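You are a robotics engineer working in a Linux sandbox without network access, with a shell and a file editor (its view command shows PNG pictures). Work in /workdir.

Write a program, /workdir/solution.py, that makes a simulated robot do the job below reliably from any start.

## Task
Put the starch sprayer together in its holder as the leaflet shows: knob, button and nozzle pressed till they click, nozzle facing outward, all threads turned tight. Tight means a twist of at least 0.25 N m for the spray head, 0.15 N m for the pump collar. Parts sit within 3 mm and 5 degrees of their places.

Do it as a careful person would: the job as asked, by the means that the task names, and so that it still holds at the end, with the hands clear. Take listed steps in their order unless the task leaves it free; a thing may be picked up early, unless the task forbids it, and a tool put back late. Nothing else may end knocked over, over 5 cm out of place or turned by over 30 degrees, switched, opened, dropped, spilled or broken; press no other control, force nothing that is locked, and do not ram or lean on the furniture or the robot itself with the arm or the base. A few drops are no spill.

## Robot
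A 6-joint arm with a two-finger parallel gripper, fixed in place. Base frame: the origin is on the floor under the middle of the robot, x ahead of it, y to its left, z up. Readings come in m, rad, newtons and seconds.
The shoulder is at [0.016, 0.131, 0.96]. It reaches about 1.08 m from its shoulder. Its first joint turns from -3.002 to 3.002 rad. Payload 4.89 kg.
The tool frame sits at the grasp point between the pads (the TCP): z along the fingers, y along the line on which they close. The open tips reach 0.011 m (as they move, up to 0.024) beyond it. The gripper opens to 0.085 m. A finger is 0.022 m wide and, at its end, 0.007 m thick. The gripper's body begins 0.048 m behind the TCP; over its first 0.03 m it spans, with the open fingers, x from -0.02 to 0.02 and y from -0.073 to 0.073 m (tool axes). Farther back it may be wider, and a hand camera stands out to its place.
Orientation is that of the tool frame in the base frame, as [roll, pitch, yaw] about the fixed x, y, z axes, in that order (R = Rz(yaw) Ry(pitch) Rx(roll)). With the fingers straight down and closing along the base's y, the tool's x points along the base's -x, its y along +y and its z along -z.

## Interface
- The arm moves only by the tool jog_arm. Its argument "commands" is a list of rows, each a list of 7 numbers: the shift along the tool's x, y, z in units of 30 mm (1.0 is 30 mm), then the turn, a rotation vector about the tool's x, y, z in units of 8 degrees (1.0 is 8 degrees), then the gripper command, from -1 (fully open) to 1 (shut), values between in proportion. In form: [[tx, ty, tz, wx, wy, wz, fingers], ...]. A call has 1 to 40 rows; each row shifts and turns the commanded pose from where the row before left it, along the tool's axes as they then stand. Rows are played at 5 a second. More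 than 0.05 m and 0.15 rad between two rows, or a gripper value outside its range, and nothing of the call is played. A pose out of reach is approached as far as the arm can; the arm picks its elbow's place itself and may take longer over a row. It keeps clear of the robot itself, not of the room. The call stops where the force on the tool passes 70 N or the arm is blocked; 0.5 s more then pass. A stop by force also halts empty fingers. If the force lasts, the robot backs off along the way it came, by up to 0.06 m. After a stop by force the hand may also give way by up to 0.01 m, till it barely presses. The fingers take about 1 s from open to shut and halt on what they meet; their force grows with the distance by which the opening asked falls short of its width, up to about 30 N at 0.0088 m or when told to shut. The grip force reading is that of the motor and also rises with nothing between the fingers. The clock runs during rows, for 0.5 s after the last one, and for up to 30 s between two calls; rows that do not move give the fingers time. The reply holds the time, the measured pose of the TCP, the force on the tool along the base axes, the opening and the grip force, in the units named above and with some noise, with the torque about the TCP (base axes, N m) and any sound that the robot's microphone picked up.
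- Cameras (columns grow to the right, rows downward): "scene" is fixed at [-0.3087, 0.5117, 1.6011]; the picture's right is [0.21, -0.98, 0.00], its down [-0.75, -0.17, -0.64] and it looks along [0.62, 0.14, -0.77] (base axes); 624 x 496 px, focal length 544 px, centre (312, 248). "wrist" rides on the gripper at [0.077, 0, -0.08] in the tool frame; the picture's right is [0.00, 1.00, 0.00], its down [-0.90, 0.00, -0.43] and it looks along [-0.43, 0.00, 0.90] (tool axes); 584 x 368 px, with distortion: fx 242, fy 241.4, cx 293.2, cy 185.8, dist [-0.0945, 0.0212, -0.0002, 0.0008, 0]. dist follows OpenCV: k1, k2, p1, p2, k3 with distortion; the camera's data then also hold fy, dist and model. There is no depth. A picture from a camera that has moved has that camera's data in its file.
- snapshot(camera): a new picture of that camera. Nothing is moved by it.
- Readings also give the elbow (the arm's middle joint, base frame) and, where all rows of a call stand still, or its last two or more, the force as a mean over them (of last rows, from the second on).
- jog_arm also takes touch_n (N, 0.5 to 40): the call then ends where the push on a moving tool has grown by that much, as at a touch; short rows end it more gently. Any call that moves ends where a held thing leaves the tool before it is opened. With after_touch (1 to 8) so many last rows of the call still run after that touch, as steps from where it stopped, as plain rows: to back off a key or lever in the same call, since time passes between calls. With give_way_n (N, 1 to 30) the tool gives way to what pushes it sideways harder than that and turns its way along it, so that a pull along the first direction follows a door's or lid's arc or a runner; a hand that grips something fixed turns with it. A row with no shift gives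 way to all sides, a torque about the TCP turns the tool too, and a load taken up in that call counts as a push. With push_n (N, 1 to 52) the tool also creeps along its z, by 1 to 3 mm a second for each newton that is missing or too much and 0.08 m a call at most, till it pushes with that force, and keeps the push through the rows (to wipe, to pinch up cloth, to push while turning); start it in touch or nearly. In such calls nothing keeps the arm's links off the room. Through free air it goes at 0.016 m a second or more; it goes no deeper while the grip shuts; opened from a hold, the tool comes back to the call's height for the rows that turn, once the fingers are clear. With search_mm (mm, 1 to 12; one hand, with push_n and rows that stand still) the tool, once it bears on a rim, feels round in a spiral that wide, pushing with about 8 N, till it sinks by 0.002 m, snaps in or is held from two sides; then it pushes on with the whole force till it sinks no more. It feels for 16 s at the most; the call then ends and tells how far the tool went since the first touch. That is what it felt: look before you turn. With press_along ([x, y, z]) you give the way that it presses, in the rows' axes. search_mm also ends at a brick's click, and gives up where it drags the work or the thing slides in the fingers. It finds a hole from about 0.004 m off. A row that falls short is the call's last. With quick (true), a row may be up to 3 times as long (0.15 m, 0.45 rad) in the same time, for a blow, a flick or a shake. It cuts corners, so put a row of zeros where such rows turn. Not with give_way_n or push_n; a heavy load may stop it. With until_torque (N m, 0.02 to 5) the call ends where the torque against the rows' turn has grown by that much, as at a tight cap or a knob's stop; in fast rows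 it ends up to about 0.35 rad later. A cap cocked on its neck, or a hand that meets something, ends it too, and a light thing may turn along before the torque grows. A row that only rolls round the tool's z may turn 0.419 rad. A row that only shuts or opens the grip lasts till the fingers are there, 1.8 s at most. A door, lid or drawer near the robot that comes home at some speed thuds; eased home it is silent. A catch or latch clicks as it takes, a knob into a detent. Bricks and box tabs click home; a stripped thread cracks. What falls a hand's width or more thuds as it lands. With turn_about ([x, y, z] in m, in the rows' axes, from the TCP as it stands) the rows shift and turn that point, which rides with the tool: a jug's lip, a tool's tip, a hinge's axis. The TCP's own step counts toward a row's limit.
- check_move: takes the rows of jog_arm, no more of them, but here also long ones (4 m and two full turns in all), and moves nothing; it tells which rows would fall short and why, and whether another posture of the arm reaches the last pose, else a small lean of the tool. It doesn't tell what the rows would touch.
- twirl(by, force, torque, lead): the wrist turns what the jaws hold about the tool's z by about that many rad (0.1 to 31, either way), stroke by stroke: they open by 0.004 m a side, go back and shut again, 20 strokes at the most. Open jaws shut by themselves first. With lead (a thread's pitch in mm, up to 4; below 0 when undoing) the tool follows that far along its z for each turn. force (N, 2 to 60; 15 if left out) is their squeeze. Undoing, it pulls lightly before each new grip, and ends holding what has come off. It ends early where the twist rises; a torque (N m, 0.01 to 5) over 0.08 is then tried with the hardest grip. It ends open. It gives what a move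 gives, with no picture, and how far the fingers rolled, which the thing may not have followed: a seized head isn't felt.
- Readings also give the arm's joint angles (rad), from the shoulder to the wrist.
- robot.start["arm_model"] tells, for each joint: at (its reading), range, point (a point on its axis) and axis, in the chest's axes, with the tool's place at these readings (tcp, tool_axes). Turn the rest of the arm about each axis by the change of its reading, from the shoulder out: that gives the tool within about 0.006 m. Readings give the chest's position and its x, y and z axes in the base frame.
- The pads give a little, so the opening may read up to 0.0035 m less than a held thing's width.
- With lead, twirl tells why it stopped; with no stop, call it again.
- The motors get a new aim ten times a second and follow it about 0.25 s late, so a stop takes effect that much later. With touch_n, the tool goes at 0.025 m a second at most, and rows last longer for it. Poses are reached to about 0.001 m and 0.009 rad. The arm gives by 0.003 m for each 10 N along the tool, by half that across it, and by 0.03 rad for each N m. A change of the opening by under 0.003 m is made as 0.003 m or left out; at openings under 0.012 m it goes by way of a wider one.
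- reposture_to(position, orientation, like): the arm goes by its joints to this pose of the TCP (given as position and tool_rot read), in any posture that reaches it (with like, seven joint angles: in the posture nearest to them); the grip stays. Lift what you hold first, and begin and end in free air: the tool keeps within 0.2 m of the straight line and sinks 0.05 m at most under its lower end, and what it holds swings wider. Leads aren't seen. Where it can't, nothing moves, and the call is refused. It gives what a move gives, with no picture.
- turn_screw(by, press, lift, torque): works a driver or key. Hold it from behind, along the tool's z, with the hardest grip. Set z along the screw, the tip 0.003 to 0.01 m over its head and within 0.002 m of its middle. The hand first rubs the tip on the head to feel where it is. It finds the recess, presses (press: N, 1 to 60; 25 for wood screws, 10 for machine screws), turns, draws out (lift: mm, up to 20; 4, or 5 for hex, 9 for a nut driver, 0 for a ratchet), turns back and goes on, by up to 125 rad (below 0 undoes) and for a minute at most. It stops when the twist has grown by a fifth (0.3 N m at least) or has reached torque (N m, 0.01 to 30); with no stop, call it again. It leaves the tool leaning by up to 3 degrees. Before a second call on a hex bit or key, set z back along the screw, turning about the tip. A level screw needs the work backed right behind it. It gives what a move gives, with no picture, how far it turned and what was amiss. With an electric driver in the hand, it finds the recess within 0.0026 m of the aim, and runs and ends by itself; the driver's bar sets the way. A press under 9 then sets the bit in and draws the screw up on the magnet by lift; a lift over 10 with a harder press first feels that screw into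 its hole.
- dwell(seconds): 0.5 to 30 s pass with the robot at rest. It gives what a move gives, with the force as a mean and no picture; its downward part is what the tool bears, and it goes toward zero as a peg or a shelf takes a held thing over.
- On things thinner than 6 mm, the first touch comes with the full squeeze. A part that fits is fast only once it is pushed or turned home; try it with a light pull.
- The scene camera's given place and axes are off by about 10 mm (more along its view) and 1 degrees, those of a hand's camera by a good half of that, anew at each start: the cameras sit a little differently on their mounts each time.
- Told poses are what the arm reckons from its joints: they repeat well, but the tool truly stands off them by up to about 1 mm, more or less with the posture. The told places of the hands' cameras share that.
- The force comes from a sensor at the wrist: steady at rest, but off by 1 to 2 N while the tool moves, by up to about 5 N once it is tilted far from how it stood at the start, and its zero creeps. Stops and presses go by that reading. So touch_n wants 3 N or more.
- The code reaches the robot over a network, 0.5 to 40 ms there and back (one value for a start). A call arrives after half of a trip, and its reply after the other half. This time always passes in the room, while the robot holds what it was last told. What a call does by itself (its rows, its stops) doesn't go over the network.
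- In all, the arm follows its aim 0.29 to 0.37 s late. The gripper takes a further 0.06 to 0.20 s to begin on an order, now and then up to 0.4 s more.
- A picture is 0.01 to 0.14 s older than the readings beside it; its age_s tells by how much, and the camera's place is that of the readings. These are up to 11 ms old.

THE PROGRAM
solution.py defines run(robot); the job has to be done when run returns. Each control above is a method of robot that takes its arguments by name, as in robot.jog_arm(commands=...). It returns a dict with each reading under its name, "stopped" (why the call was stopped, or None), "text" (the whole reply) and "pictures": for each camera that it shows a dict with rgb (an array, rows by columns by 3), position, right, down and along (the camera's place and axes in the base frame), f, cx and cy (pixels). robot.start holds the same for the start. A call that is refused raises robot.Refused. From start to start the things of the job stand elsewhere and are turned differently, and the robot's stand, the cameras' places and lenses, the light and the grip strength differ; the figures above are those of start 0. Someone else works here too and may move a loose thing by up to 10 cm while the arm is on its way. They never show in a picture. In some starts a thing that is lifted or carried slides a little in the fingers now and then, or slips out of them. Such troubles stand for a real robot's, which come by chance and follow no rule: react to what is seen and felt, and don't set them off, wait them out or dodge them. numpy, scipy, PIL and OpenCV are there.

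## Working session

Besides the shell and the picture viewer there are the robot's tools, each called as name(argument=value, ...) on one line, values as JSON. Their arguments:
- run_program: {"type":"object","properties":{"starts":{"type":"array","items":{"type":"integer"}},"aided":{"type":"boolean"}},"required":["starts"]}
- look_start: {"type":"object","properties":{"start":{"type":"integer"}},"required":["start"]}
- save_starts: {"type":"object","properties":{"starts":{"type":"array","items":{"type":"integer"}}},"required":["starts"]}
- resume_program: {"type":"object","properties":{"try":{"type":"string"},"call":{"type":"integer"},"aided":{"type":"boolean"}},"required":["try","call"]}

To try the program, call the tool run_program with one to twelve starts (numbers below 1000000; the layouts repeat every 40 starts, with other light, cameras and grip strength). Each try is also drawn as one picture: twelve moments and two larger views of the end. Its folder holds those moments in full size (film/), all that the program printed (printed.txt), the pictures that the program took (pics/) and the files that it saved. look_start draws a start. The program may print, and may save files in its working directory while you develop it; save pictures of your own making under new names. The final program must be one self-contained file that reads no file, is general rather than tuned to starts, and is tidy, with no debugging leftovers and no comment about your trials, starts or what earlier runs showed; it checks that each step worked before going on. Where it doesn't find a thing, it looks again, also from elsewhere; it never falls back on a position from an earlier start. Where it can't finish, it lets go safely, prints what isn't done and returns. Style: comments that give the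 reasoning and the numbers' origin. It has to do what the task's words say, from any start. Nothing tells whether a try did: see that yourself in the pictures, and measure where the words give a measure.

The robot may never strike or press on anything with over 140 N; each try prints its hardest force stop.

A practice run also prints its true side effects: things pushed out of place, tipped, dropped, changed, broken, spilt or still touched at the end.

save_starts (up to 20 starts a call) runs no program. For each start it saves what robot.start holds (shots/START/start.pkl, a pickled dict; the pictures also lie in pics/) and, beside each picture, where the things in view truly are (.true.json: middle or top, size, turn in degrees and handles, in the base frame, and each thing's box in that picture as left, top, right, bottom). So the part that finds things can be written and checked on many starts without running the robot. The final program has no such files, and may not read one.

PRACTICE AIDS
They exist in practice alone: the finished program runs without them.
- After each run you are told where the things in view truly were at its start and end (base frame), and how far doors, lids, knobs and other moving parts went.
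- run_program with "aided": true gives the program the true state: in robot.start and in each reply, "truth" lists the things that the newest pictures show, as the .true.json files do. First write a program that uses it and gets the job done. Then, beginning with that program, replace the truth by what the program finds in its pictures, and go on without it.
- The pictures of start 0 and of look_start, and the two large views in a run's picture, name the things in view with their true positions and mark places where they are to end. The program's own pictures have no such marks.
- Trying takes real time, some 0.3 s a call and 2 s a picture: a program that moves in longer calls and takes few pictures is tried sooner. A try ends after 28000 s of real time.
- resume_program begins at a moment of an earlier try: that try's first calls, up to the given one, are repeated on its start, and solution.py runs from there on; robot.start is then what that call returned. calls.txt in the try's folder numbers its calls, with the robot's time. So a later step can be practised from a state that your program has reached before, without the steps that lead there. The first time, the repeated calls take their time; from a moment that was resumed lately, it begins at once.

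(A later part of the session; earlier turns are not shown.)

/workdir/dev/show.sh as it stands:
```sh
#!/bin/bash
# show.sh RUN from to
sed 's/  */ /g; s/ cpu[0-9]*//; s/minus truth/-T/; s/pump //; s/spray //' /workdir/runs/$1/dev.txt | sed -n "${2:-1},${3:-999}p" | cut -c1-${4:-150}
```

```bash
cd /workdir && for s in 330 337 345; do echo == $s; dev/show.sh 034_start$s 1 999 175 | awk '/inspect nozzle/{f=1} f' | grep -vE "bottle|  held|recover$|put_down$|insert$|restage$" | head -75; done
```

```text
== 330
[605 1341s] inspect nozzle 258.2 27.6 0.0 0.0 -0.0 -153.0 q 0.61 | -T [0.3 0.2 0.7] tilt 0/0 yaw -153/-153
[605 1341s] pick nozzle tilt 20 cost 4.1 open 36 w 18
[613 1357s] approach True [ 0.2 0.1 -0.3] F [ 0.5 0.5 -0.1]
[615 1360s] held 18.9
[618 1370s] insert TROUBLE the nozzle left the fingers
[637 1393s] stock 6 nozzle:86,39,10/88
[653 1424s] inspect nozzle 85.8 39.6 9.6 -89.5 15.9 11.9 q 0.52 | -T [-0.4 0.3 0.4] tilt 91/90 yaw -3/-2
[653 1424s] pick nozzle tilt 13 cost 9.4 open 36 w 18
[662 1447s] approach True [-0.4 0.1 -0.3] F [0.3 0.2 0.1]
[664 1450s] held 18.5
[669 1462s] grip change [ 0.2 -0.1 0. ] [-0. 0. -0.6] | -T [-0.1 -0.2 0.6] tilt 90/86 yaw 11/11
[672 1466s] approach False [ 0.1 -0.4 1.7] F [0.3 0.3 0.1] part [ 17.2 -241.5 9.6]
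[690 1495s] inspect nozzle 17.5 -240.9 9.3 -90.9 6.5 21.4 q 0.59 | -T [-0.6 0.4 0.1] tilt 90/90 yaw 9/10
[690 1495s] pick nozzle tilt 40 cost 15.4 open 36 w 18
[698 1516s] approach True [-0.1 -0.4 -0.3] F [-0.6 -0.1 0.3]
[700 1518s] held 17.8
[705 1527s] grip change [2.6 0.1 0. ] [ 0. -0. -0.8] | -T [-0.2 -0.1 0.6] tilt 1/2 yaw -139/-138
[705 1527s] put_down TROUBLE as it sits in the hand, the nozzle can't be put there
[705 1527s] restage TROUBLE as it sits in the hand, the nozzle can't be put there
[709 1535s] grip change [-0.9 -0.1 -0. ] [-0. 0. -0.] | -T [ 0.1 0.1 -0.2] tilt 90/92 yaw 30/28
[712 1539s] approach False [-0.1 -0.2 2. ] F [-0.6 -0.3 1.6] part [ 21.1 -241.7 10.2]
[734 1568s] stock 6 nozzle:21,-242,10/90
[750 1594s] inspect nozzle 20.7 -241.9 9.4 -91.6 -8.3 37.0 q 0.56 | -T [-0.1 0.7 0.2] tilt 90/90 yaw 29/29
[750 1594s] pick nozzle tilt 50 cost 13.7 open 36 w 18
[758 1612s] approach True [-0.4 -0.7 -0.3] F [-0.8 -0.4 0.5]
[760 1614s] held 18.9
[764 1620s] grip change [-1.8 -0. 0. ] [0. 0. 0.4] | -T [0.3 1.6 1. ] tilt 0/6 yaw 19/45
[769 1627s] approach False [ 0.3 -0. 2.7] F [ 1.6 -0. 1.4] part [ 55.2 -0.2 142.8]
[769 1627s] lower True part [ 55.2 -0.2 142.8]
[780 1638s] inspect TROUBLE the nozzle is not where it was thought to be
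[800 1661s] stock 8 nozzle:246,-157,7/53
[816 1696s] inspect nozzle 243.7 -158.3 9.6 -89.0 17.0 6.7 q 0.55 | -T [-0.4 0.2 0.5] tilt 91/90 yaw -7/-6
[816 1696s] pick nozzle tilt 15 cost 11.5 open 24 w 18
[824 1716s] approach True [-0.2 0.4 -0.2] F [-0.1 0.3 0.5]
[826 1718s] held 18.5
[829 1722s] grip change [-1. -0.1 0. ] [ 0. -0. 0.3] | -T [0.5 0.5 0.3] tilt 90/88 yaw -10/-9
[832 1726s] approach False [-0.2 0.7 2.1] F [-0.1 0.4 0.9] part [ 13.4 -238.8 10.3]
[851 1756s] inspect nozzle 13.6 -239.4 9.7 -88.7 20.4 7.6 q 0.55 | -T [-0.2 0.7 0.4] tilt 91/90 yaw -8/-8
[851 1756s] pick nozzle tilt 51 cost 13.7 open 36 w 18
[859 1773s] approach True [-0. 0.8 -0.1] F [ 0.2 -0.8 0.1]
[861 1776s] held 18.9
[865 1782s] grip change [ 0.3 0. -0. ] [-0. -0. -0.3] | -T [ 0.1 -1.1 -0.1] tilt 0/1 yaw 19/26
[870 1789s] approach False [0.3 0.5 2.1] F [ 2.2 -0.1 1. ] part [5.540e+01 1.000e-01 1.421e+02]
[870 1789s] lower True part [5.540e+01 1.000e-01 1.421e+02]
[882 1804s] inspect TROUBLE the nozzle is not where it was thought to be
[902 1829s] stock 8 nozzle:75,150,10/91
[920 1865s] inspect nozzle 75.0 150.0 9.4 -79.2 -67.4 87.8 q 0.59 | -T [-0.1 0.1 0.2] tilt 90/90 yaw 98/99
[920 1865s] pick nozzle tilt 11 cost 8.4 open 36 w 18
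[928 1888s] approach True [ 0.1 -0.6 -0.4] F [1.5 0.7 0.6]
[930 1891s] held 17.8
[935 1903s] grip change [-1.2 0. -0. ] [-0. -0. 1.] | -T [ 0.1 -0.5 -0.5] tilt 90/86 yaw 89/90
[938 1907s] approach False [-0.1 0.5 1.2] F [0.7 0.4 1.4] part [ 30.4 -234. 9.5]
[956 1936s] inspect nozzle 30.8 -234.3 9.5 -81.8 -61.2 80.4 q 0.71 | -T [0.8 0.3 0.3] tilt 91/90 yaw 90/90
[956 1936s] pick nozzle tilt 51 cost 13.3 open 36 w 18
[964 1954s] approach True [-0.7 -0.2 0.2] F [0.5 0.2 1.6]
[966 1956s] held 18.5
[970 1963s] grip change [ 0.2 -0. 0. ] [ 0. 0. -0.3] | -T [ 0.2 0.3 -0.1] tilt 0/3 yaw 19/25
[975 1969s] approach True [-0.2 -0.4 0.1] F [2.2 0.2 2.9] part [ 55.4 -1. 140.1]
[975 1969s] lower True part [ 55.4 -1. 140.1]
[986 1982s] inspect nozzle 55.5 -0.3 141.7 -15.9 32.5 22.0 q 0.59 | -T [ 0.1 0. -0.2] tilt 36/36 yaw 20/19
[986 1982s] pick nozzle tilt 16 cost 4.0 open 36 w 18
[994 1993s] approach True [-0.2 0.6 -0.6] F [0.7 0.2 0.8]
[996 1996s] held 18.9
[996 1996s] insert TROUBLE as it sits in the hand, the nozzle can't be put there
[999 2000s] grip change [-0.3 0.2 -0. ] [0. 0. 0.] | -T [0.4 1. 0.1] tilt 0/0 yaw 20/20
[1002 2003s] approach True [0.2 0.1 0.8] F [1.1 0.7 3.4] part [ 1.550e+01 -2.315e+02 -2.000e-01]
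[1024 2029s] stock 6 nozzle:16,-232,-0/0
[1040 2056s] inspect nozzle 15.3 -231.9 -0.0 0.0 -0.0 19.8 q 0.55 | -T [ 0. -0.1 0.7] tilt 0/0 yaw 20/20
[1040 2056s] pick nozzle tilt 0 cost 1.9 open 36 w 18
[1048 2069s] approach True [0. 0.5 0.5] F [0.6 0.4 0.7]
[1050 2071s] held 18.9
[1055 2078s] grip change [-0.5 -0.1 -0. ] [-0. 0. -0.2] | -T [-0.7 -0.2 -0.2] tilt 0/0 yaw 19/19
[1060 2084s] approach True [ 0. -0.4 0.6] F [0.8 0.5 3.3] part [ 55.6 -0.9 140.6]
[1060 2084s] lower True part [ 55.6 -0.9 140.6]
[1070 2095s] inspect nozzle 56.6 -0.5 132.7 0.5 -0.6 -6.7 q 0.23 | -T [-3.9 -2.7 -4.5] tilt 1/33 yaw -7/15
== 337
[544 1171s] inspect nozzle 28.7 -114.9 0.0 0.0 0.0 40.2 q 0.54 | -T [-1.2 -0.5 -0.2] tilt 0/0 yaw 40/40
[544 1171s] pick nozzle tilt 0 cost 1.6 open 36 w 18
[552 1186s] approach True [ 0.4 0.4 -0.3] F [ 0.4 0.1 -1.3]
[554 1189s] held 18.7
[560 1196s] grip change [-0.1 -0. -0. ] [-0. -0. -1.] | -T [-1. -0.1 -0.7] tilt 0/1 yaw 21/20
[565 1202s] approach True [-0.5 0.6 0.4] F [ 0.3 -0.6 1.4] part [ 55.4 1.8 140.9]
[565 1202s] lower True part [ 55.4 1.8 140.9]
[576 1215s] inspect TROUBLE the nozzle is not where it was thought to be
[596 1238s] stock 8 nozzle:78,-40,21/177
[612 1269s] inspect nozzle 78.6 -40.1 20.6 176.4 33.6 1.6 q 0.43 | -T [-0.4 0.1 -0.5] tilt 179/180 yaw 22/21
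[612 1269s] pick nozzle tilt 30 cost 11.5 open 30 w 18
[620 1299s] approach False [-1.6 -9.2 15. ] F [1.2 0.4 0.5]
[621 1300s] pick TROUBLE the fingers met something on their way to the nozzle
[621 1300s] restage TROUBLE the fingers met something on their way to the nozzle
[642 1324s] stock 6
[653 1341s] inspect nozzle 78.7 -40.0 20.5 176.7 31.1 0.7 q 0.51 | -T [-0.4 -0. -0.7] tilt 179/180 yaw 20/21
[653 1341s] pick nozzle tilt 39 cost 12.0 open 24 w 18
[661 1378s] approach True [0.2 0.4 0.6] F [1.9 1.4 1. ]
[664 1382s] held 18.4
[667 1387s] grip change [-1.1 0. -0. ] [-0. 0. 0.3] | -T [-0.8 0.2 -0.7] tilt 90/91 yaw -90/-90
[670 1391s] approach True [-0.1 0.1 1.2] F [1.6 0.9 3.4] part [ -69.7 -245. 9.1]
[688 1420s] inspect nozzle -69.0 -245.9 9.8 82.1 -60.5 -80.9 q 0.63 | -T [-0.7 0.1 -0.3] tilt 91/90 yaw -89/-89
[688 1420s] pick nozzle tilt 51 cost 15.3 open 36 w 18
[696 1440s] approach True [-0. 0.4 0.7] F [ 0. 0.1 -0.1]
[698 1443s] held 18.4
[703 1449s] grip change [0.4 0. 0. ] [ 0. 0. -0.2] | -T [-0. -0.3 -0.2] tilt 0/1 yaw -160/-162
[706 1453s] approach True [ 0.5 -0.2 -0. ] F [2.1 1.7 0.7] part [ 25.1 -228.5 13. ]
[724 1480s] inspect nozzle 20.9 -229.4 0.0 0.0 0.0 180.0 q 0.50 | -T [ 0.1 0. -0.2] tilt 0/0 yaw 180/180
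[724 1480s] pick nozzle tilt 0 cost 1.7 open 36 w 18
[732 1496s] approach True [ 0. 0.7 -0.2] F [1.3 0.6 0.2]
[734 1498s] held 18.7
[739 1510s] grip change [-0.7 -0.1 -0. ] [-0. 0. -0.9] | -T [-1.5 -0.2 -0.4] tilt 0/0 yaw 21/21
[744 1516s] approach True [-0.6 0.5 0.8] F [0.3 0.3 0.3] part [ 55.2 2.2 141. ]
[744 1516s] lower True part [ 55.2 2.2 141. ]
[756 1530s] inspect nozzle 55.5 1.2 143.2 9.5 34.0 18.0 q 0.56 | -T [-1.4 -0.5 0.7] tilt 35/34 yaw 23/23
[756 1530s] pick nozzle tilt 17 cost 4.7 open 36 w 18
[764 1540s] approach True [-0.4 -0.9 -0.3] F [ 1.5 1.2 -0.2]
[766 1543s] held 18.7
[769 1545s] grip change [ 0.4 -0.1 0. ] [-0. 0. 0.2] | -T [-1.1 -0.1 -0.2] tilt 0/1 yaw 20/21
[774 1552s] approach True [ 0.1 -0.3 0.8] F [1.3 0.1 2.7] part [ 55.7 1.5 141.1]
[774 1552s] lower True part [ 55.7 1.5 141.1]
[784 1563s] inspect nozzle 56.5 1.5 142.3 -0.6 37.0 52.9 q 0.50 | -T [-0.6 -0.8 -0.2] tilt 36/36 yaw 60/58
[784 1563s] pick nozzle tilt 17 cost 4.8 open 36 w 18
[792 1575s] approach True [-0.6 0.8 -0.3] F [ 1.5 0.7 -1. ]
[794 1578s] held 18.7
[797 1581s] grip change [-0.2 0. 0. ] [-0. -0. 0.3] | -T [-0.7 -0.3 -0.6] tilt 0/0 yaw 20/19
[802 1587s] approach False [ 0.5 -0. 2.1] F [1.1 0.7 0.2] part [ 56.7 1. 142.5]
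[802 1587s] lower True part [ 56.7 1. 142.5]
[812 1597s] inspect TROUBLE the nozzle is not where it was thought to be
[831 1619s] stock 8 nozzle:252,148,8/61
[846 1650s] inspect nozzle 270.1 142.2 10.0 -85.2 -53.8 72.3 q 0.46 | -T [ 0. -0.1 -0.2] tilt 92/90 yaw 79/81
[846 1650s] pick nozzle tilt 32 cost 16.8 open 36 w 18
[854 1669s] approach True [ 0.6 -0.2 0.6] F [1.4 1.1 0.3]
[856 1672s] held 17.6
[856 1672s] put_down TROUBLE as it sits in the hand, the nozzle can't be put there
[856 1672s] restage TROUBLE as it sits in the hand, the nozzle can't be put there
[861 1685s] grip change [-0.1 0.1 0. ] [ 0. 0. -1.1] | -T [ 0.5 -0.7 -0.2] tilt 90/87 yaw 51/51
[864 1689s] approach False [-0.1 0.8 2. ] F [ 1.4 1.5 -0.3] part [ 25.1 -239.5 10.3]
[886 1717s] stock 6 nozzle:25,-239,10/90
[902 1746s] inspect nozzle 23.7 -239.6 10.4 -92.0 -26.3 51.3 q 0.57 | -T [-0.7 -0.1 0.1] tilt 91/90 yaw 49/50
[902 1746s] pick nozzle tilt 52 cost 13.6 open 36 w 18
[910 1763s] approach True [-0.2 -0.4 -0.6] F [ 0.3 0.3 -1. ]
[912 1766s] held 18.7
[916 1772s] grip change [-0.1 0. -0. ] [ 0. 0. -0.] | -T [-0.3 -0.7 -1.5] tilt 0/7 yaw 21/31
[921 1778s] approach True [ 0.1 -0.7 0.4] F [2.2 1.2 3.2] part [ 55.4 1.5 140.4]
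[921 1778s] lower True part [ 55.4 1.5 140.4]
[932 1792s] inspect nozzle 57.1 -0.7 139.8 14.7 6.1 21.9 q 0.39 | -T [-0.6 -0.9 -1.1] tilt 16/34 yaw 22/27
[932 1792s] pick nozzle tilt 16 cost 3.0 open 36 w 18
[940 1802s] approach True [-0.4 -0.4 -0.3] F [2.1 1.2 0.8]
[942 1805s] held 18.7
[945 1807s] grip change [-0.9 0.1 -0. ] [-0. 0. 0.2] | -T [ 0.3 -0.8 -1.5] tilt 0/10 yaw 21/27
[950 1813s] approach True [ 0.7 -0.2 1.4] F [1.4 0.3 2.5] part [ 55.8 1.6 141.1]
[950 1813s] lower True part [ 55.8 1.6 141.1]
[960 1825s] inspect nozzle 55.0 0.0 142.3 -14.2 -31.1 28.2 q 0.56 | -T [-0.8 -0.2 -0.8] tilt 34/35 yaw 34/35
[960 1825s] pick nozzle tilt 19 cost 5.2 open 36 w 18
== 345
[549 1163s] inspect nozzle -65.4 167.3 0.0 -0.0 -0.0 148.1 q 0.51 | -T [-0.5 -0.1 -0.2] tilt 0/0 yaw 148/149
[549 1163s] pick nozzle tilt 0 cost 1.6 open 36 w 18
[557 1181s] approach True [-0.4 -0.5 -0.7] F [ 0.4 -0.2 0.3]
[559 1184s] held 18.7
[562 1194s] insert TROUBLE the nozzle left the fingers
[582 1219s] stock 6 nozzle:-51,143,21/176
[597 1250s] inspect nozzle -51.4 143.0 20.9 175.8 -37.3 0.6 q 0.46 | -T [-0.4 0.4 -0.2] tilt 180/180 yaw -24/-24
[597 1250s] pick nozzle tilt 20 cost 11.6 open 36 w 18
[605 1299s] approach True [0.3 0.1 0.1] F [-0.1 -0.4 1.1]
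[607 1301s] held 18.7
[612 1311s] grip change [0. 0.1 0. ] [-0. 0. 0.4] | -T [-0.9 -0.2 -0.2] tilt 90/89 yaw -65/-100
[615 1314s] approach True [-0.1 -0.5 1. ] F [1. 2.3 0.8] part [ -72.1 -243.8 19.1]
[633 1344s] inspect nozzle -61.2 -232.6 0.0 0.0 0.0 -130.8 q 0.47 | -T [ 0.7 0.2 -0.2] tilt 0/0 yaw -131/-131
[633 1344s] pick nozzle tilt 0 cost 2.1 open 36 w 18
[641 1359s] approach True [-0.3 0.4 0.3] F [ 0.4 0.6 -0.2]
[643 1362s] held 18.7
[648 1372s] grip change [-0. 0.2 0. ] [ 0. 0. -0.5] | -T [-0.9 -0.2 -0.6] tilt 0/0 yaw 20/20
[653 1378s] approach True [-0.4 -0.3 1.2] F [1.5 0.4 1.2] part [ 54.9 -1.5 141.4]
[653 1378s] lower True part [ 54.9 -1.5 141.4]
[665 1392s] inspect TROUBLE the nozzle is not where it was thought to be
[684 1414s] stock 8 nozzle:11,-270,21/178
[699 1443s] inspect nozzle 10.6 -270.0 21.0 -179.5 -6.5 -2.9 q 0.44 | -T [ 0.3 -0.1 -0. ] tilt 178/180 yaw 4/6
[699 1443s] pick nozzle tilt 41 cost 10.3 open 36 w 18
[707 1487s] approach True [-0.2 -0. 0.1] F [-1.5 0.1 0.3]
[709 1490s] held 18.0
[714 1499s] grip change [0.2 0.1 0. ] [ 0. 0. -0.3] | -T [-0.1 -0.3 -1. ] tilt 90/90 yaw -130/-128
[717 1502s] approach True [-0.6 -0.5 -0.2] F [-0.3 0.1 1.7] part [ -85.9 -240.4 10.6]
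[735 1533s] inspect nozzle -86.6 -239.9 10.0 -31.5 96.6 -81.6 q 0.56 | -T [ 0.5 0.1 -0.1] tilt 90/90 yaw -126/-125
[735 1533s] pick nozzle tilt 51 cost 13.8 open 36 w 18
[743 1553s] approach True [-0. -0.2 -0.2] F [ 2.4 1.6 -0.7]
[745 1556s] held 18.7
[751 1566s] grip change [0.4 0. 0. ] [-0. 0. 0.2] | -T [-0.1 -1.4 -0.5] tilt 0/2 yaw 19/36
[756 1572s] approach True [-0.1 0.7 0.3] F [0.7 1.1 1.4] part [ 54.7 -1. 141. ]
[756 1572s] lower True part [ 54.7 -1. 141. ]
[767 1584s] inspect nozzle 54.2 -1.4 142.2 2.9 0.0 36.2 q 0.59 | -T [-0.4 -0.6 0.1] tilt 3/3 yaw 36/36
[767 1584s] press
[775 1596s] approach True [0.3 0.5 2. ] F [0.6 0.1 3.5]
[792 1617s] push 31 2 F [ 0.4 4.4 30.3]
[803 1629s] inspect nozzle 56.7 -0.7 138.4 4.5 -18.5 42.6 q 0.49 | -T [ 0. -1.1 -0.9] tilt 19/18 yaw 43/41
[822 1652s] stock 8
[830 1661s] inspect nozzle 56.1 -0.5 138.9 4.7 -16.3 41.9 q 0.57 | -T [-0.1 -0.8 -0.4] tilt 17/18 yaw 42/41
[830 1661s] stock 10
[837 1669s] inspect nozzle 56.0 -0.0 138.3 6.0 -16.5 41.7 q 0.57 | -T [-0.2 -0.5 -1. ] tilt 17/18 yaw 42/41
[837 1669s] stock 12
[844 1677s] inspect nozzle 55.9 -0.3 138.8 5.6 -16.8 41.9 q 0.55 | -T [-0.4 -0.8 -0.5] tilt 17/18 yaw 42/41
[844 1677s] stock 14
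[851 1686s] inspect nozzle 55.8 -0.1 138.1 5.9 -16.5 42.3 q 0.56 | -T [-0.4 -0.6 -1.2] tilt 17/18 yaw 43/41
[851 1686s] stock 16
[858 1694s] inspect nozzle 56.0 -0.5 138.9 5.0 -16.6 42.3 q 0.55 | -T [-0.3 -0.8 -0.4] tilt 17/18 yaw 43/41
[858 1694s] stock 18
[864 1702s] inspect nozzle 56.0 -0.6 138.8 4.9 -15.0 41.1 q 0.51 | -T [ 0. -0.8 -0.5] tilt 15/18 yaw 41/41
[864 1702s] stock 18 nozzle:56,-0,139/17
[874 1725s] inspect nozzle 55.9 0.3 138.6 7.1 -17.0 41.4 q 0.58 | -T [-0.2 -0.4 -0.7] tilt 18/18 yaw 42/41
[874 1725s] stock 18 nozzle:56,-0,139/17
[886 1749s] inspect nozzle 55.9 0.2 138.6 7.1 -17.1 41.7 q 0.49 | -T [-0.3 -0.5 -0.7] tilt 18/18 yaw 42/41
[886 1749s] finish
```

```bash
cd /workdir; ls; wc -l src/*.py; cat build.sh; cat src/80_job.py
```

```text
__pycache__
build.sh
dev
pics
runs
shots
solution.py
src
start0
tmp
   270 src/10_geometry.py
   116 src/20_models.py
   157 src/30_arm.py
   215 src/40_vision.py
   189 src/50_finding.py
   387 src/60_cell.py
   183 src/70_plans.py
   427 src/80_job.py
  1944 total
#!/bin/bash
# build.sh [extra dev files]: solution.py = the sources, then any dev files
cd /workdir; cat src/*.py "$@" > solution.py; python -m py_compile solution.py && wc -l solution.py


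# ---------------------------------------------------------------- the job

FIRM = 30  # N, the most that a push fit needs


class Job(Cell):
    """The handling and fitting of the parts."""

    def __init__(self, robot):
        super().__init__(robot)
        self.fast = set()  # parts whose click was heard or whose tightness was felt
        self.presses = 0  # how often the part in work was pressed since it was set in place
        self.failed = []  # tool poses of grips that came to nothing
        self.doubted = []  # places where the last look before a grip failed; found there again, a part is there

    # -- handling

    def approach(self, goal, step, touch=5):
        """The last stretch, gently and in stages, since each stage takes out the drift of the one before.
        False if the hand or its load touched something."""
        return all(self.move(stage, step, touch_n=touch) for stage in self.arm.between(self.arm.tool, goal, 22, 1))

    def back_off(self, distance=30):
        self.arm.shift(-distance * self.arm.tool[:3, 2], step=15)

    def pick(self, part, grasp, lifted=True):
        """Takes the part, and checks by the jaws' opening that it is held as planned."""
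        arm = self.arm
        self.failed.append(self.places[part] @ grasp.tool)  # till it has worked
        arm.jaws(grasp.opening)
        self.travel(self.failed[-1] @ along("z", -grasp.back))
        # Someone may have moved it while the arm was on its way.
        T, view = self.places[part], self.look()
        confirmed = any(length(T[:3, 3] - other) < 2 for other in self.doubted)
        if view.sees(carry(T, part.flesh), self.things(part)).mean() > 0.5 and not confirmed:
            seen = self.settled(part, T, [view])
            if self.quality(part, seen, [view]) < 0.7 * PLAUSIBLE or length(seen[:3, 3] - T[:3, 3]) > 5:
                self.views = []
                self.doubted.append(T[:3, 3])
                raise Trouble(f"the {part.name} is not under the hand as expected")
            T = self.places[part] = pose((seen[:3, 3] - T[:3, 3]) * (1, 1, 0)) @ T
        tool = T @ grasp.tool
        self.move(tool @ along("z", 5 - grasp.back))
        self.views = []
        if not self.approach(tool, 5) and length(tool[:3, 3] - arm.tool[:3, 3]) > 1.5:
            self.back_off(grasp.back)
            raise Trouble(f"the fingers met something on their way to the {part.name}")
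        arm.jaws(max(0, grasp.width - SQUEEZE - 1))
        if not -4.5 < arm.opening - grasp.width < 2:  # the pads give by up to 3.5 mm
            width = arm.opening
            arm.jaws(grasp.opening)
            self.back_off(grasp.back)
            self.unsure.add(part)
            if width < 2:  # on nothing
                self.refuted[part].append(carry(T, part.middle[None])[0])
            raise Trouble(f"the jaws shut to {width:.0f} mm on the {part.name}, not to {grasp.width:.0f} mm")
        self.failed.pop()
        self.held, self.width = part, arm.opening
        self.likeliest[part].append(T)
        self.grip = inverse(arm.tool) @ self.places.pop(part)
        self.grip[1, 3] = inverse(grasp.tool)[1, 3]  # closing has centred it
        if lifted:
            self.move(tool @ along("z", -grasp.back), 12)
            if clearance(carry(arm.tool @ self.grip, part.skin), 0, self.things()) < 10:
                self.move(raised(tool @ along("z", -grasp.back), LIFT), 20)

    def check_grip(self):
        """Looks how the part sits in the fingers now, since it may have slid on the way."""
        tool = self.arm.tool
        self.grip = inverse(tool) @ pose_in_hand(self.held, tool @ self.grip, self.look(), tip_reach(self.width))

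    def plan(self, goals):
        """The tool's pose that brings the held part to the best of the goals, and the opening to let go there."""
        plan = placing(self.arm, self.grip, self.width, goals, self.things())
        if plan is None:
            raise Trouble(f"as it sits in the hand, the {self.held.name} can't be put there")
        return plan[1:]

    def over(self, goals):
        """Brings the held part over the best of the goals, and gives the plan for it."""
        for checked in (False, True):  # once to get there, once more to allow for how it then sits in the hand
            tool, opening = self.plan(goals)
            above = raised(tool, goals.lowered - max(0, (tool @ self.grip)[2, 3] - goals.poses[:, 2, 3].min()))
            if checked and angle_between(above, self.arm.tool) < 20 * DEG:
                self.move(above)
            else:
                self.travel(above)
            if not checked:
                self.check_grip()
        return tool, opening

    def let_go(self, opening):
        part, self.held = self.held, None
        self.places[part] = self.arm.tool @ self.grip
        self.arm.jaws(opening)
        self.back_off()
        self.views = []

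    def put_down(self, goals):
        """Sets the held part down by touch. It may roll or topple, so its pose is in doubt afterwards."""
        part = self.held
        tool, opening = self.over(goals)
        self.move(raised(tool, 10))
        self.approach(raised(tool, -1), 2)
        self.let_go(opening)
        self.unsure.add(part)

    def restage(self, part, may_clear=True):
        """Puts a part down where there is room, as near upright as it can be brought; or clears what is in its way."""
        T, things = self.places[part], self.things(part)
        for tip in (0, 90 * DEG, 180 * DEG):
            goals = bench_goals(part, tip, things)
            grasp = choose_grasp(self.arm, part, T, goals, things, self.failed)
            if grasp:
                print(f"moving the {part.name} to a free spot")
                self.pick(part, grasp)
                self.put_down(goals)
                return
        neighbours = [other for other in self.loose() if other in self.places and other is not part and may_clear]
        for other in sorted(neighbours, key=lambda other: length(self.places[other][:3, 3] - T[:3, 3]))[:3]:
            things = self.things(part, other)
            if choose_grasp(self.arm, part, T, bench_goals(part, min(lean(T), 90 * DEG), things), things):
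                self.inspect(other)
                return self.restage(other, False)
        self.roll_out(part)

    def roll_out(self, part):
        """Draws a part away from what it lies against, with the fingertips resting lightly on it."""
        arm, plan = self.arm, rolling_out(self.arm, part, self.places[part], self.things(part))
        if plan is None:
            raise Trouble(f"the hand can't get at the {part.name}")
        print(f"drawing the {part.name} into the open")
        tool, stroke = plan
        arm.jaws(0)
        self.travel(raised(tool, 25))
        self.approach(raised(tool, -8), 1.5, touch=3)
        arm.shift(stroke, step=3, push_n=4, press_along=(-arm.tool[2, :3]).tolist())
        arm.shift(25 * UP, step=12)
        self.places[part] = pose(stroke / 2) @ self.places[part]
        self.unsure.add(part)
        self.views = []

    def make_room(self):
        """The head, once on, overhangs the holder. Moves away the parts that it would shield."""
        built = {shape: T for shape, T in self.places.items() if shape not in self.loose()}
        for step in STEPS[len(self.done):]:
            T = self.places.get(step.part)
            if HEAD in built and T is not None and length(T[:2, 3]) < 140:
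                grasp = choose_grasp(self.arm, step.part, T, seat_goals(step, built), list(built.items()))
                if grasp is None or grasp.cost > 7:  # a plain grip costs 2 to 6
                    self.inspect(step.part)
                    self.restage(step.part)
            built[step.part] = seat(step, built)

    # -- fitting

    def ease(self, zero):
        """Takes a downward push off, so that the arm doesn't spring forward when the jaws open."""
        self.arm.shift(UP * max(0.5, self.arm.force[2] - zero - 2) / STIFFNESS, rest=2)

    def push(self, limit, floor, zero):
        """Presses down in small steps till there is a click, `limit` newtons are reached or the tool is down at
        `floor`. Gives the force that it came to."""
        arm, clicks = self.arm, self.arm.clicks
        while arm.clicks == clicks and arm.force[2] - zero < limit and arm.tool[2, 3] > floor:
            arm.shift(-1.5 * UP, rest=2)
            self.slipped()
        return arm.force[2] - zero

    def sunk(self, step, T):
        """How deep a long part at T already sticks in its mouth, however aslant; 0 if it doesn't."""
        mouth = carry(inverse(T) @ seat(step, self.places), UP[None] * step.depth)[0]
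        return mouth[2] if step.depth > 50 and length(mouth[:2]) < 12 and mouth[2] > 12 and lean(T) < 45 * DEG else 0

    def lower(self, step, aim, end, short):
        """Lowers the held part from `short` to `end` mm over its seat, where the tool would be at `aim`.
        The head and the collar have only 0.5 mm of play, so on a rim it feels its way. True if it got there."""
        arm, clicks = self.arm, self.arm.clicks

        def there():
            return arm.tool[2, 3] - aim[2, 3] < max(end, step.rests) + 2.5 or arm.clicks > clicks

        for radius in (4, 6, 4, 4):
            for _ in range(2):  # the joints stop up to a millimetre short; the second go takes that out
                self.move(raised(aim, short + 3), 3)
            # The arm stops 0.35 s after a touch. At 1 mm a row the push stays under the 9 N that swing a part
            # round between the pads.
            self.approach(raised(aim, max(end - 1, step.rests - 2)), 1, touch=4)
            caught = arm.tool[2, 3]
            if not there():
                arm.feel(radius)
                self.slipped()
            if there():
                return True
            short = (arm.tool - aim)[2, 3]
            if arm.tool[2, 3] < caught - 2:  # past one rim and on the next
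                aim = pose((arm.tool - aim)[:3, 3] * (1, 1, 0)) @ aim
            elif radius == 6 and short > step.depth - 2:  # still outside: the aim is farther off than a spiral reaches
                break
            arm.shift(4 * UP)
        return False

    def insert(self, step):
        """Puts the held part in its place, presses it there if it is to click, and lets go."""
        arm, part, goals, home = self.arm, step.part, seat_goals(step, self.places), seat(step, self.places)
        for _ in range(2):
            sunk = self.sunk(step, arm.tool @ self.grip)
            # One that sticks in its mouth is only set upright: drawn out aslant, it would hook and lift the bottle.
            tool, opening = self.plan(goals) if sunk else self.over(goals)
            end = (tool @ self.grip - home)[2, 3]  # how far over its seat it is to be let go
            arm.shift((0, 0, 0), rest=3)
            zero, clicks = arm.force[2], arm.clicks
            if self.lower(step, raised(tool, -end), end, step.depth - sunk):
                break
            short = (arm.tool @ self.grip - home)[2, 3]
            if self.sunk(step, arm.tool @ self.grip):
                self.let_go(opening)
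                raise Trouble(f"the {part.name} sticks {short:.0f} mm over its seat")
            # If it met the rim early, it has slid down in the fingers by that much, which one picture hardly shows.
            self.grip = inverse(arm.tool) @ raised(arm.tool @ self.grip, min(0, step.depth - short))
            arm.shift(UP * max(12, step.depth + 15 - short), step=8)
        else:
            raise Trouble(f"the {part.name} catches {short:.0f} mm over its seat")
        if step.clicks and arm.clicks == clicks:
            self.push(FIRM, tool[2, 3] - (4 if end < 1 else 1), zero)
        self.ease(zero)
        self.let_go(opening)
        if step.clicks and arm.clicks > clicks:
            self.fast.add(part)
        self.places[part] = raised(home, step.rests * (not step.clicks))

    def from_above(self, point, opening, width, turns=np.arange(0, 360, 10) * DEG):
        """Brings the fingers straight down to 20 mm over the point. Gives the tool's pose with the tips at it once
        they are `width` apart."""
        tools = pose(point + UP * tip_reach(width)) @ about("z", turns) @ DOWN
        gaps = self.arm.gap(raised(tools, 2), opening, self.things())
        tool = tools[np.argmin(np.abs(self.arm.joints(tools)[:, 5]) + 20 / gaps.clip(min=0.01))]
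        self.arm.jaws(opening)
        self.travel(raised(tool, 25))
        self.move(raised(tool, 20))
        self.views = []
        return tool

    def around(self, part, **options):
        """Brings the open jaws down round a part that stands in its place. False if they met something."""
        hold = part.holds[0]
        tips = carry(self.places[part], UP[None] * (hold.height - hold.bite))[0]
        return self.approach(self.from_above(tips, hold.width + 12, hold.width, **options), 5)

    def screw(self, step):
        """Turns the part tight. One that was tight while still high is cocked, and is first turned back."""
        arm, part = self.arm, step.part
        turn = 2 * np.pi * (step.rests / step.pitch + 0.5)  # its whole thread, and half a turn to spare
        if self.around(part):
            height = arm.tool[2, 3]
            if part in self.fast:
                self.fast.remove(part)
                arm.twirl(by=-turn, force=30, lead=-step.pitch)
            else:
                arm.twirl(by=turn, force=20, torque=step.torque, lead=step.pitch)
                if "torque" in arm.stopped:
                    self.fast.add(part)
            self.places[part] = raised(self.places[part], arm.tool[2, 3] - height)
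        arm.jaws(part.holds[0].width + 14)
        self.back_off()

    def press(self, step):
        """Presses a part that is already started with the fingertips. Gives how far over its seat it stayed."""
        arm, part = self.arm, step.part
        high = (self.places[part] - seat(step, self.places))[2, 3]
        opening = 16 if part in (TUBE, RING) else 0  # to span their bores
        tool = self.from_above(carry(self.places[part], UP[None] * part.high[2])[0], opening, opening)
        self.move(raised(tool, 11), 5)
        arm.shift((0, 0, 0), rest=3)
        zero, clicks = arm.force[2], arm.clicks
        self.approach(raised(tool, -1), 1.5)
        force = self.push(FIRM if step.clicks else 6, tool[2, 3] - step.depth - 4, zero)
        if arm.clicks > clicks or force >= FIRM:  # what bears that without a click has clicked before
            self.fast.add(part)
        left = high + (arm.tool - tool)[2, 3]
        self.ease(zero)
        self.back_off()
        self.places[part] = raised(self.places[part], -high)
        return left

    def seat_ring(self, step):
        """Feels whether the ring is down: its edges run so close to the neck's that pictures don't tell.
        If one side is up on the rim, 7 mm higher, jaws that close to under its 40 mm just over the rim ease it off."""
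        self.places[RING] = seat(step, self.places)
        if self.press(step) < 3.5:
            return True
        print("the sealing ring lies on the rim")
        tips = carry(self.places[BOTTLE], np.array([step.mouth]))[0] + 2 * UP
        for turn in (0, np.pi / 2):
            if self.approach(self.from_above(tips, 58, 37, turn + np.array([0, np.pi])), 5):
                self.arm.jaws(37)
            self.arm.jaws(58)
            self.back_off()
        return False

    def aim_nozzle(self, by):
        """Turns the nozzle on its peg, with the pads on either side of its spout."""
        arm, T = self.arm, self.places[NOZZLE]
        if self.around(NOZZLE, turns=heading(T) + np.array([0, np.pi])):
            arm.jaws(NOZZLE.holds[0].width - SQUEEZE)
            arm.play(arm.tool @ about("z", -np.linspace(0, by, 12)[1:]), until_torque=0.3)
            self.places[NOZZLE] = T @ about("z", by)
        arm.jaws(NOZZLE.holds[0].width + 12)
        self.back_off()

    def misfit(self, step):
        """How far the part is from its seat: sideways at the mouth, upward, its lean and its turn."""
        T, home = self.places[step.part], seat(step, self.places)
        mouth = UP[None] * min(step.depth, step.part.high[2])
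        off = (carry(T, mouth) - carry(home, mouth))[0]
        return length(off[:2]), off[2], lean(T), wrap(heading(T) - heading(home))

    def advance(self, step):
        """Looks at the step's part and does the next thing that it needs. True once it is fitted."""
        part, home = step.part, seat(step, self.places)
        self.inspect(part)
        aside, high, tilt, turn = self.misfit(step)
        if part is RING and aside < 7 and abs(high) < 11 and tilt < 20 * DEG:
            return self.seat_ring(step)
        # The pictures are good to about 2 mm and 5 degrees here. That is enough, since a part is either home or
        # held up 6 mm or more; only a click or a twist has to be heard or felt.
        if aside < 4 and -4 < high < max(step.rests, step.loose) + 3 and tilt < 15 * DEG:
            if high < 3.5 and (part in self.fast or not (step.clicks or step.pitch) and tilt < 7 * DEG):
                if part is not NOZZLE or abs(turn) < 3.5 * DEG:  # of the 5 allowed; the rest is for the pictures
                    self.places[part] = raised(self.places[part], -high)
                    return True
                self.aim_nozzle(-turn)
                return False
            # After two presses in vain a part is set anew, but only one that is sure to be loose: the bottle is
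            # light and stands free, so it would come along with one that has begun to hold.
            if step.pitch:
                self.screw(step)
                return False
            if self.presses < 2 or part in self.fast or high < step.rests - 2:
                self.presses += 1
                self.press(step)
                return False
        elif part in self.fast and length(carry(self.places[part] - home, part.middle[None])[0]) < 15:
            self.places[part] = home
            raise Trouble(f"the {part.name} is fast but looks askew")
        self.presses = 0
        self.fast.discard(part)
        T = self.places[part] = squared(part, self.places[part])
        lifted = not self.sunk(step, T)
        grasp = choose_grasp(self.arm, part, T, seat_goals(step, self.places), self.things(part), self.failed, lifted)
        if grasp:
            self.likeliest[part].append(raised(home, step.rests))
            self.pick(part, grasp, lifted)
            self.insert(step)
        else:
            self.restage(part)
        return False

    def empty_hand(self):
        """Puts a held part on a free spot of the bench, as near upright as it can be brought."""
        if self.held:
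            for tip in (0, 90 * DEG, 180 * DEG, lean(DOWN @ self.grip)):  # the last is just as it hangs
                goals = bench_goals(self.held, tip, self.things())
                if placing(self.arm, self.grip, self.width, goals, self.things()):
                    break
            self.put_down(goals)

    def recover(self, part):
        """After trouble: empties the hand and sees where everything is now. A lost part's own search does that."""
        self.empty_hand()
        if part in self.places:
            self.take_stock([])

    def fit_part(self, step):
        """Works at a step till it is done. That takes two or three rounds; 16 leave room for several mishaps."""
        troubled, searches = False, 0
        for _ in range(16):
            try:
                if troubled:
                    self.recover(step.part)
                    troubled = False
                if step.part is HEAD and (HEAD not in self.places or length(self.places[HEAD][:2, 3]) > 10):
                    self.make_room()  # while the head is not yet on the bottle
                if self.advance(step):
                    self.done.append(step.part)
                    self.wary = False
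                    print(f"the {step.part.name} is fitted")
                    return
            except Exception as trouble:  # a refused call or a fit that breaks down calls for a new look, too
                print(trouble)
                troubled = True
                searches += isinstance(trouble, Lost)
                if searches == 2:
                    break
        raise Trouble(f"the {step.part.name} could not be fitted")

    def assemble(self):
        self.find_the_bench()
        self.calibrate()
        self.take_stock(PARTS, upright=True)
        self.track_bottle(self.look_closely(RIM.edges(HERE, UP * 500, 10)[0], 2, BOTTLE))
        for step in STEPS:
            self.fit_part(step)

    def finish(self):
        """Leaves the hand empty and clear."""
        try:
            self.empty_hand()
        except Trouble as trouble:
            print(trouble)
        if self.held:  # with no way to a free spot, it is lowered till it rests on whatever is under it
            self.arm.shift(-self.arm.tool[2, 3] * UP, step=3, touch_n=4)
            self.let_go(self.width + 10)
        self.visit(HOME)


def run(robot):
    job = Job(robot)
    for stage in (job.assemble, job.finish):
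        try:
            stage()
        except Exception as trouble:  # whatever went wrong, the hand is still to be cleared and the state told
            print(trouble)
    missing = [part.name for part in PARTS if part not in job.done]
    print("not done: " + ", ".join(missing) if missing else "the sprayer is put together")
```

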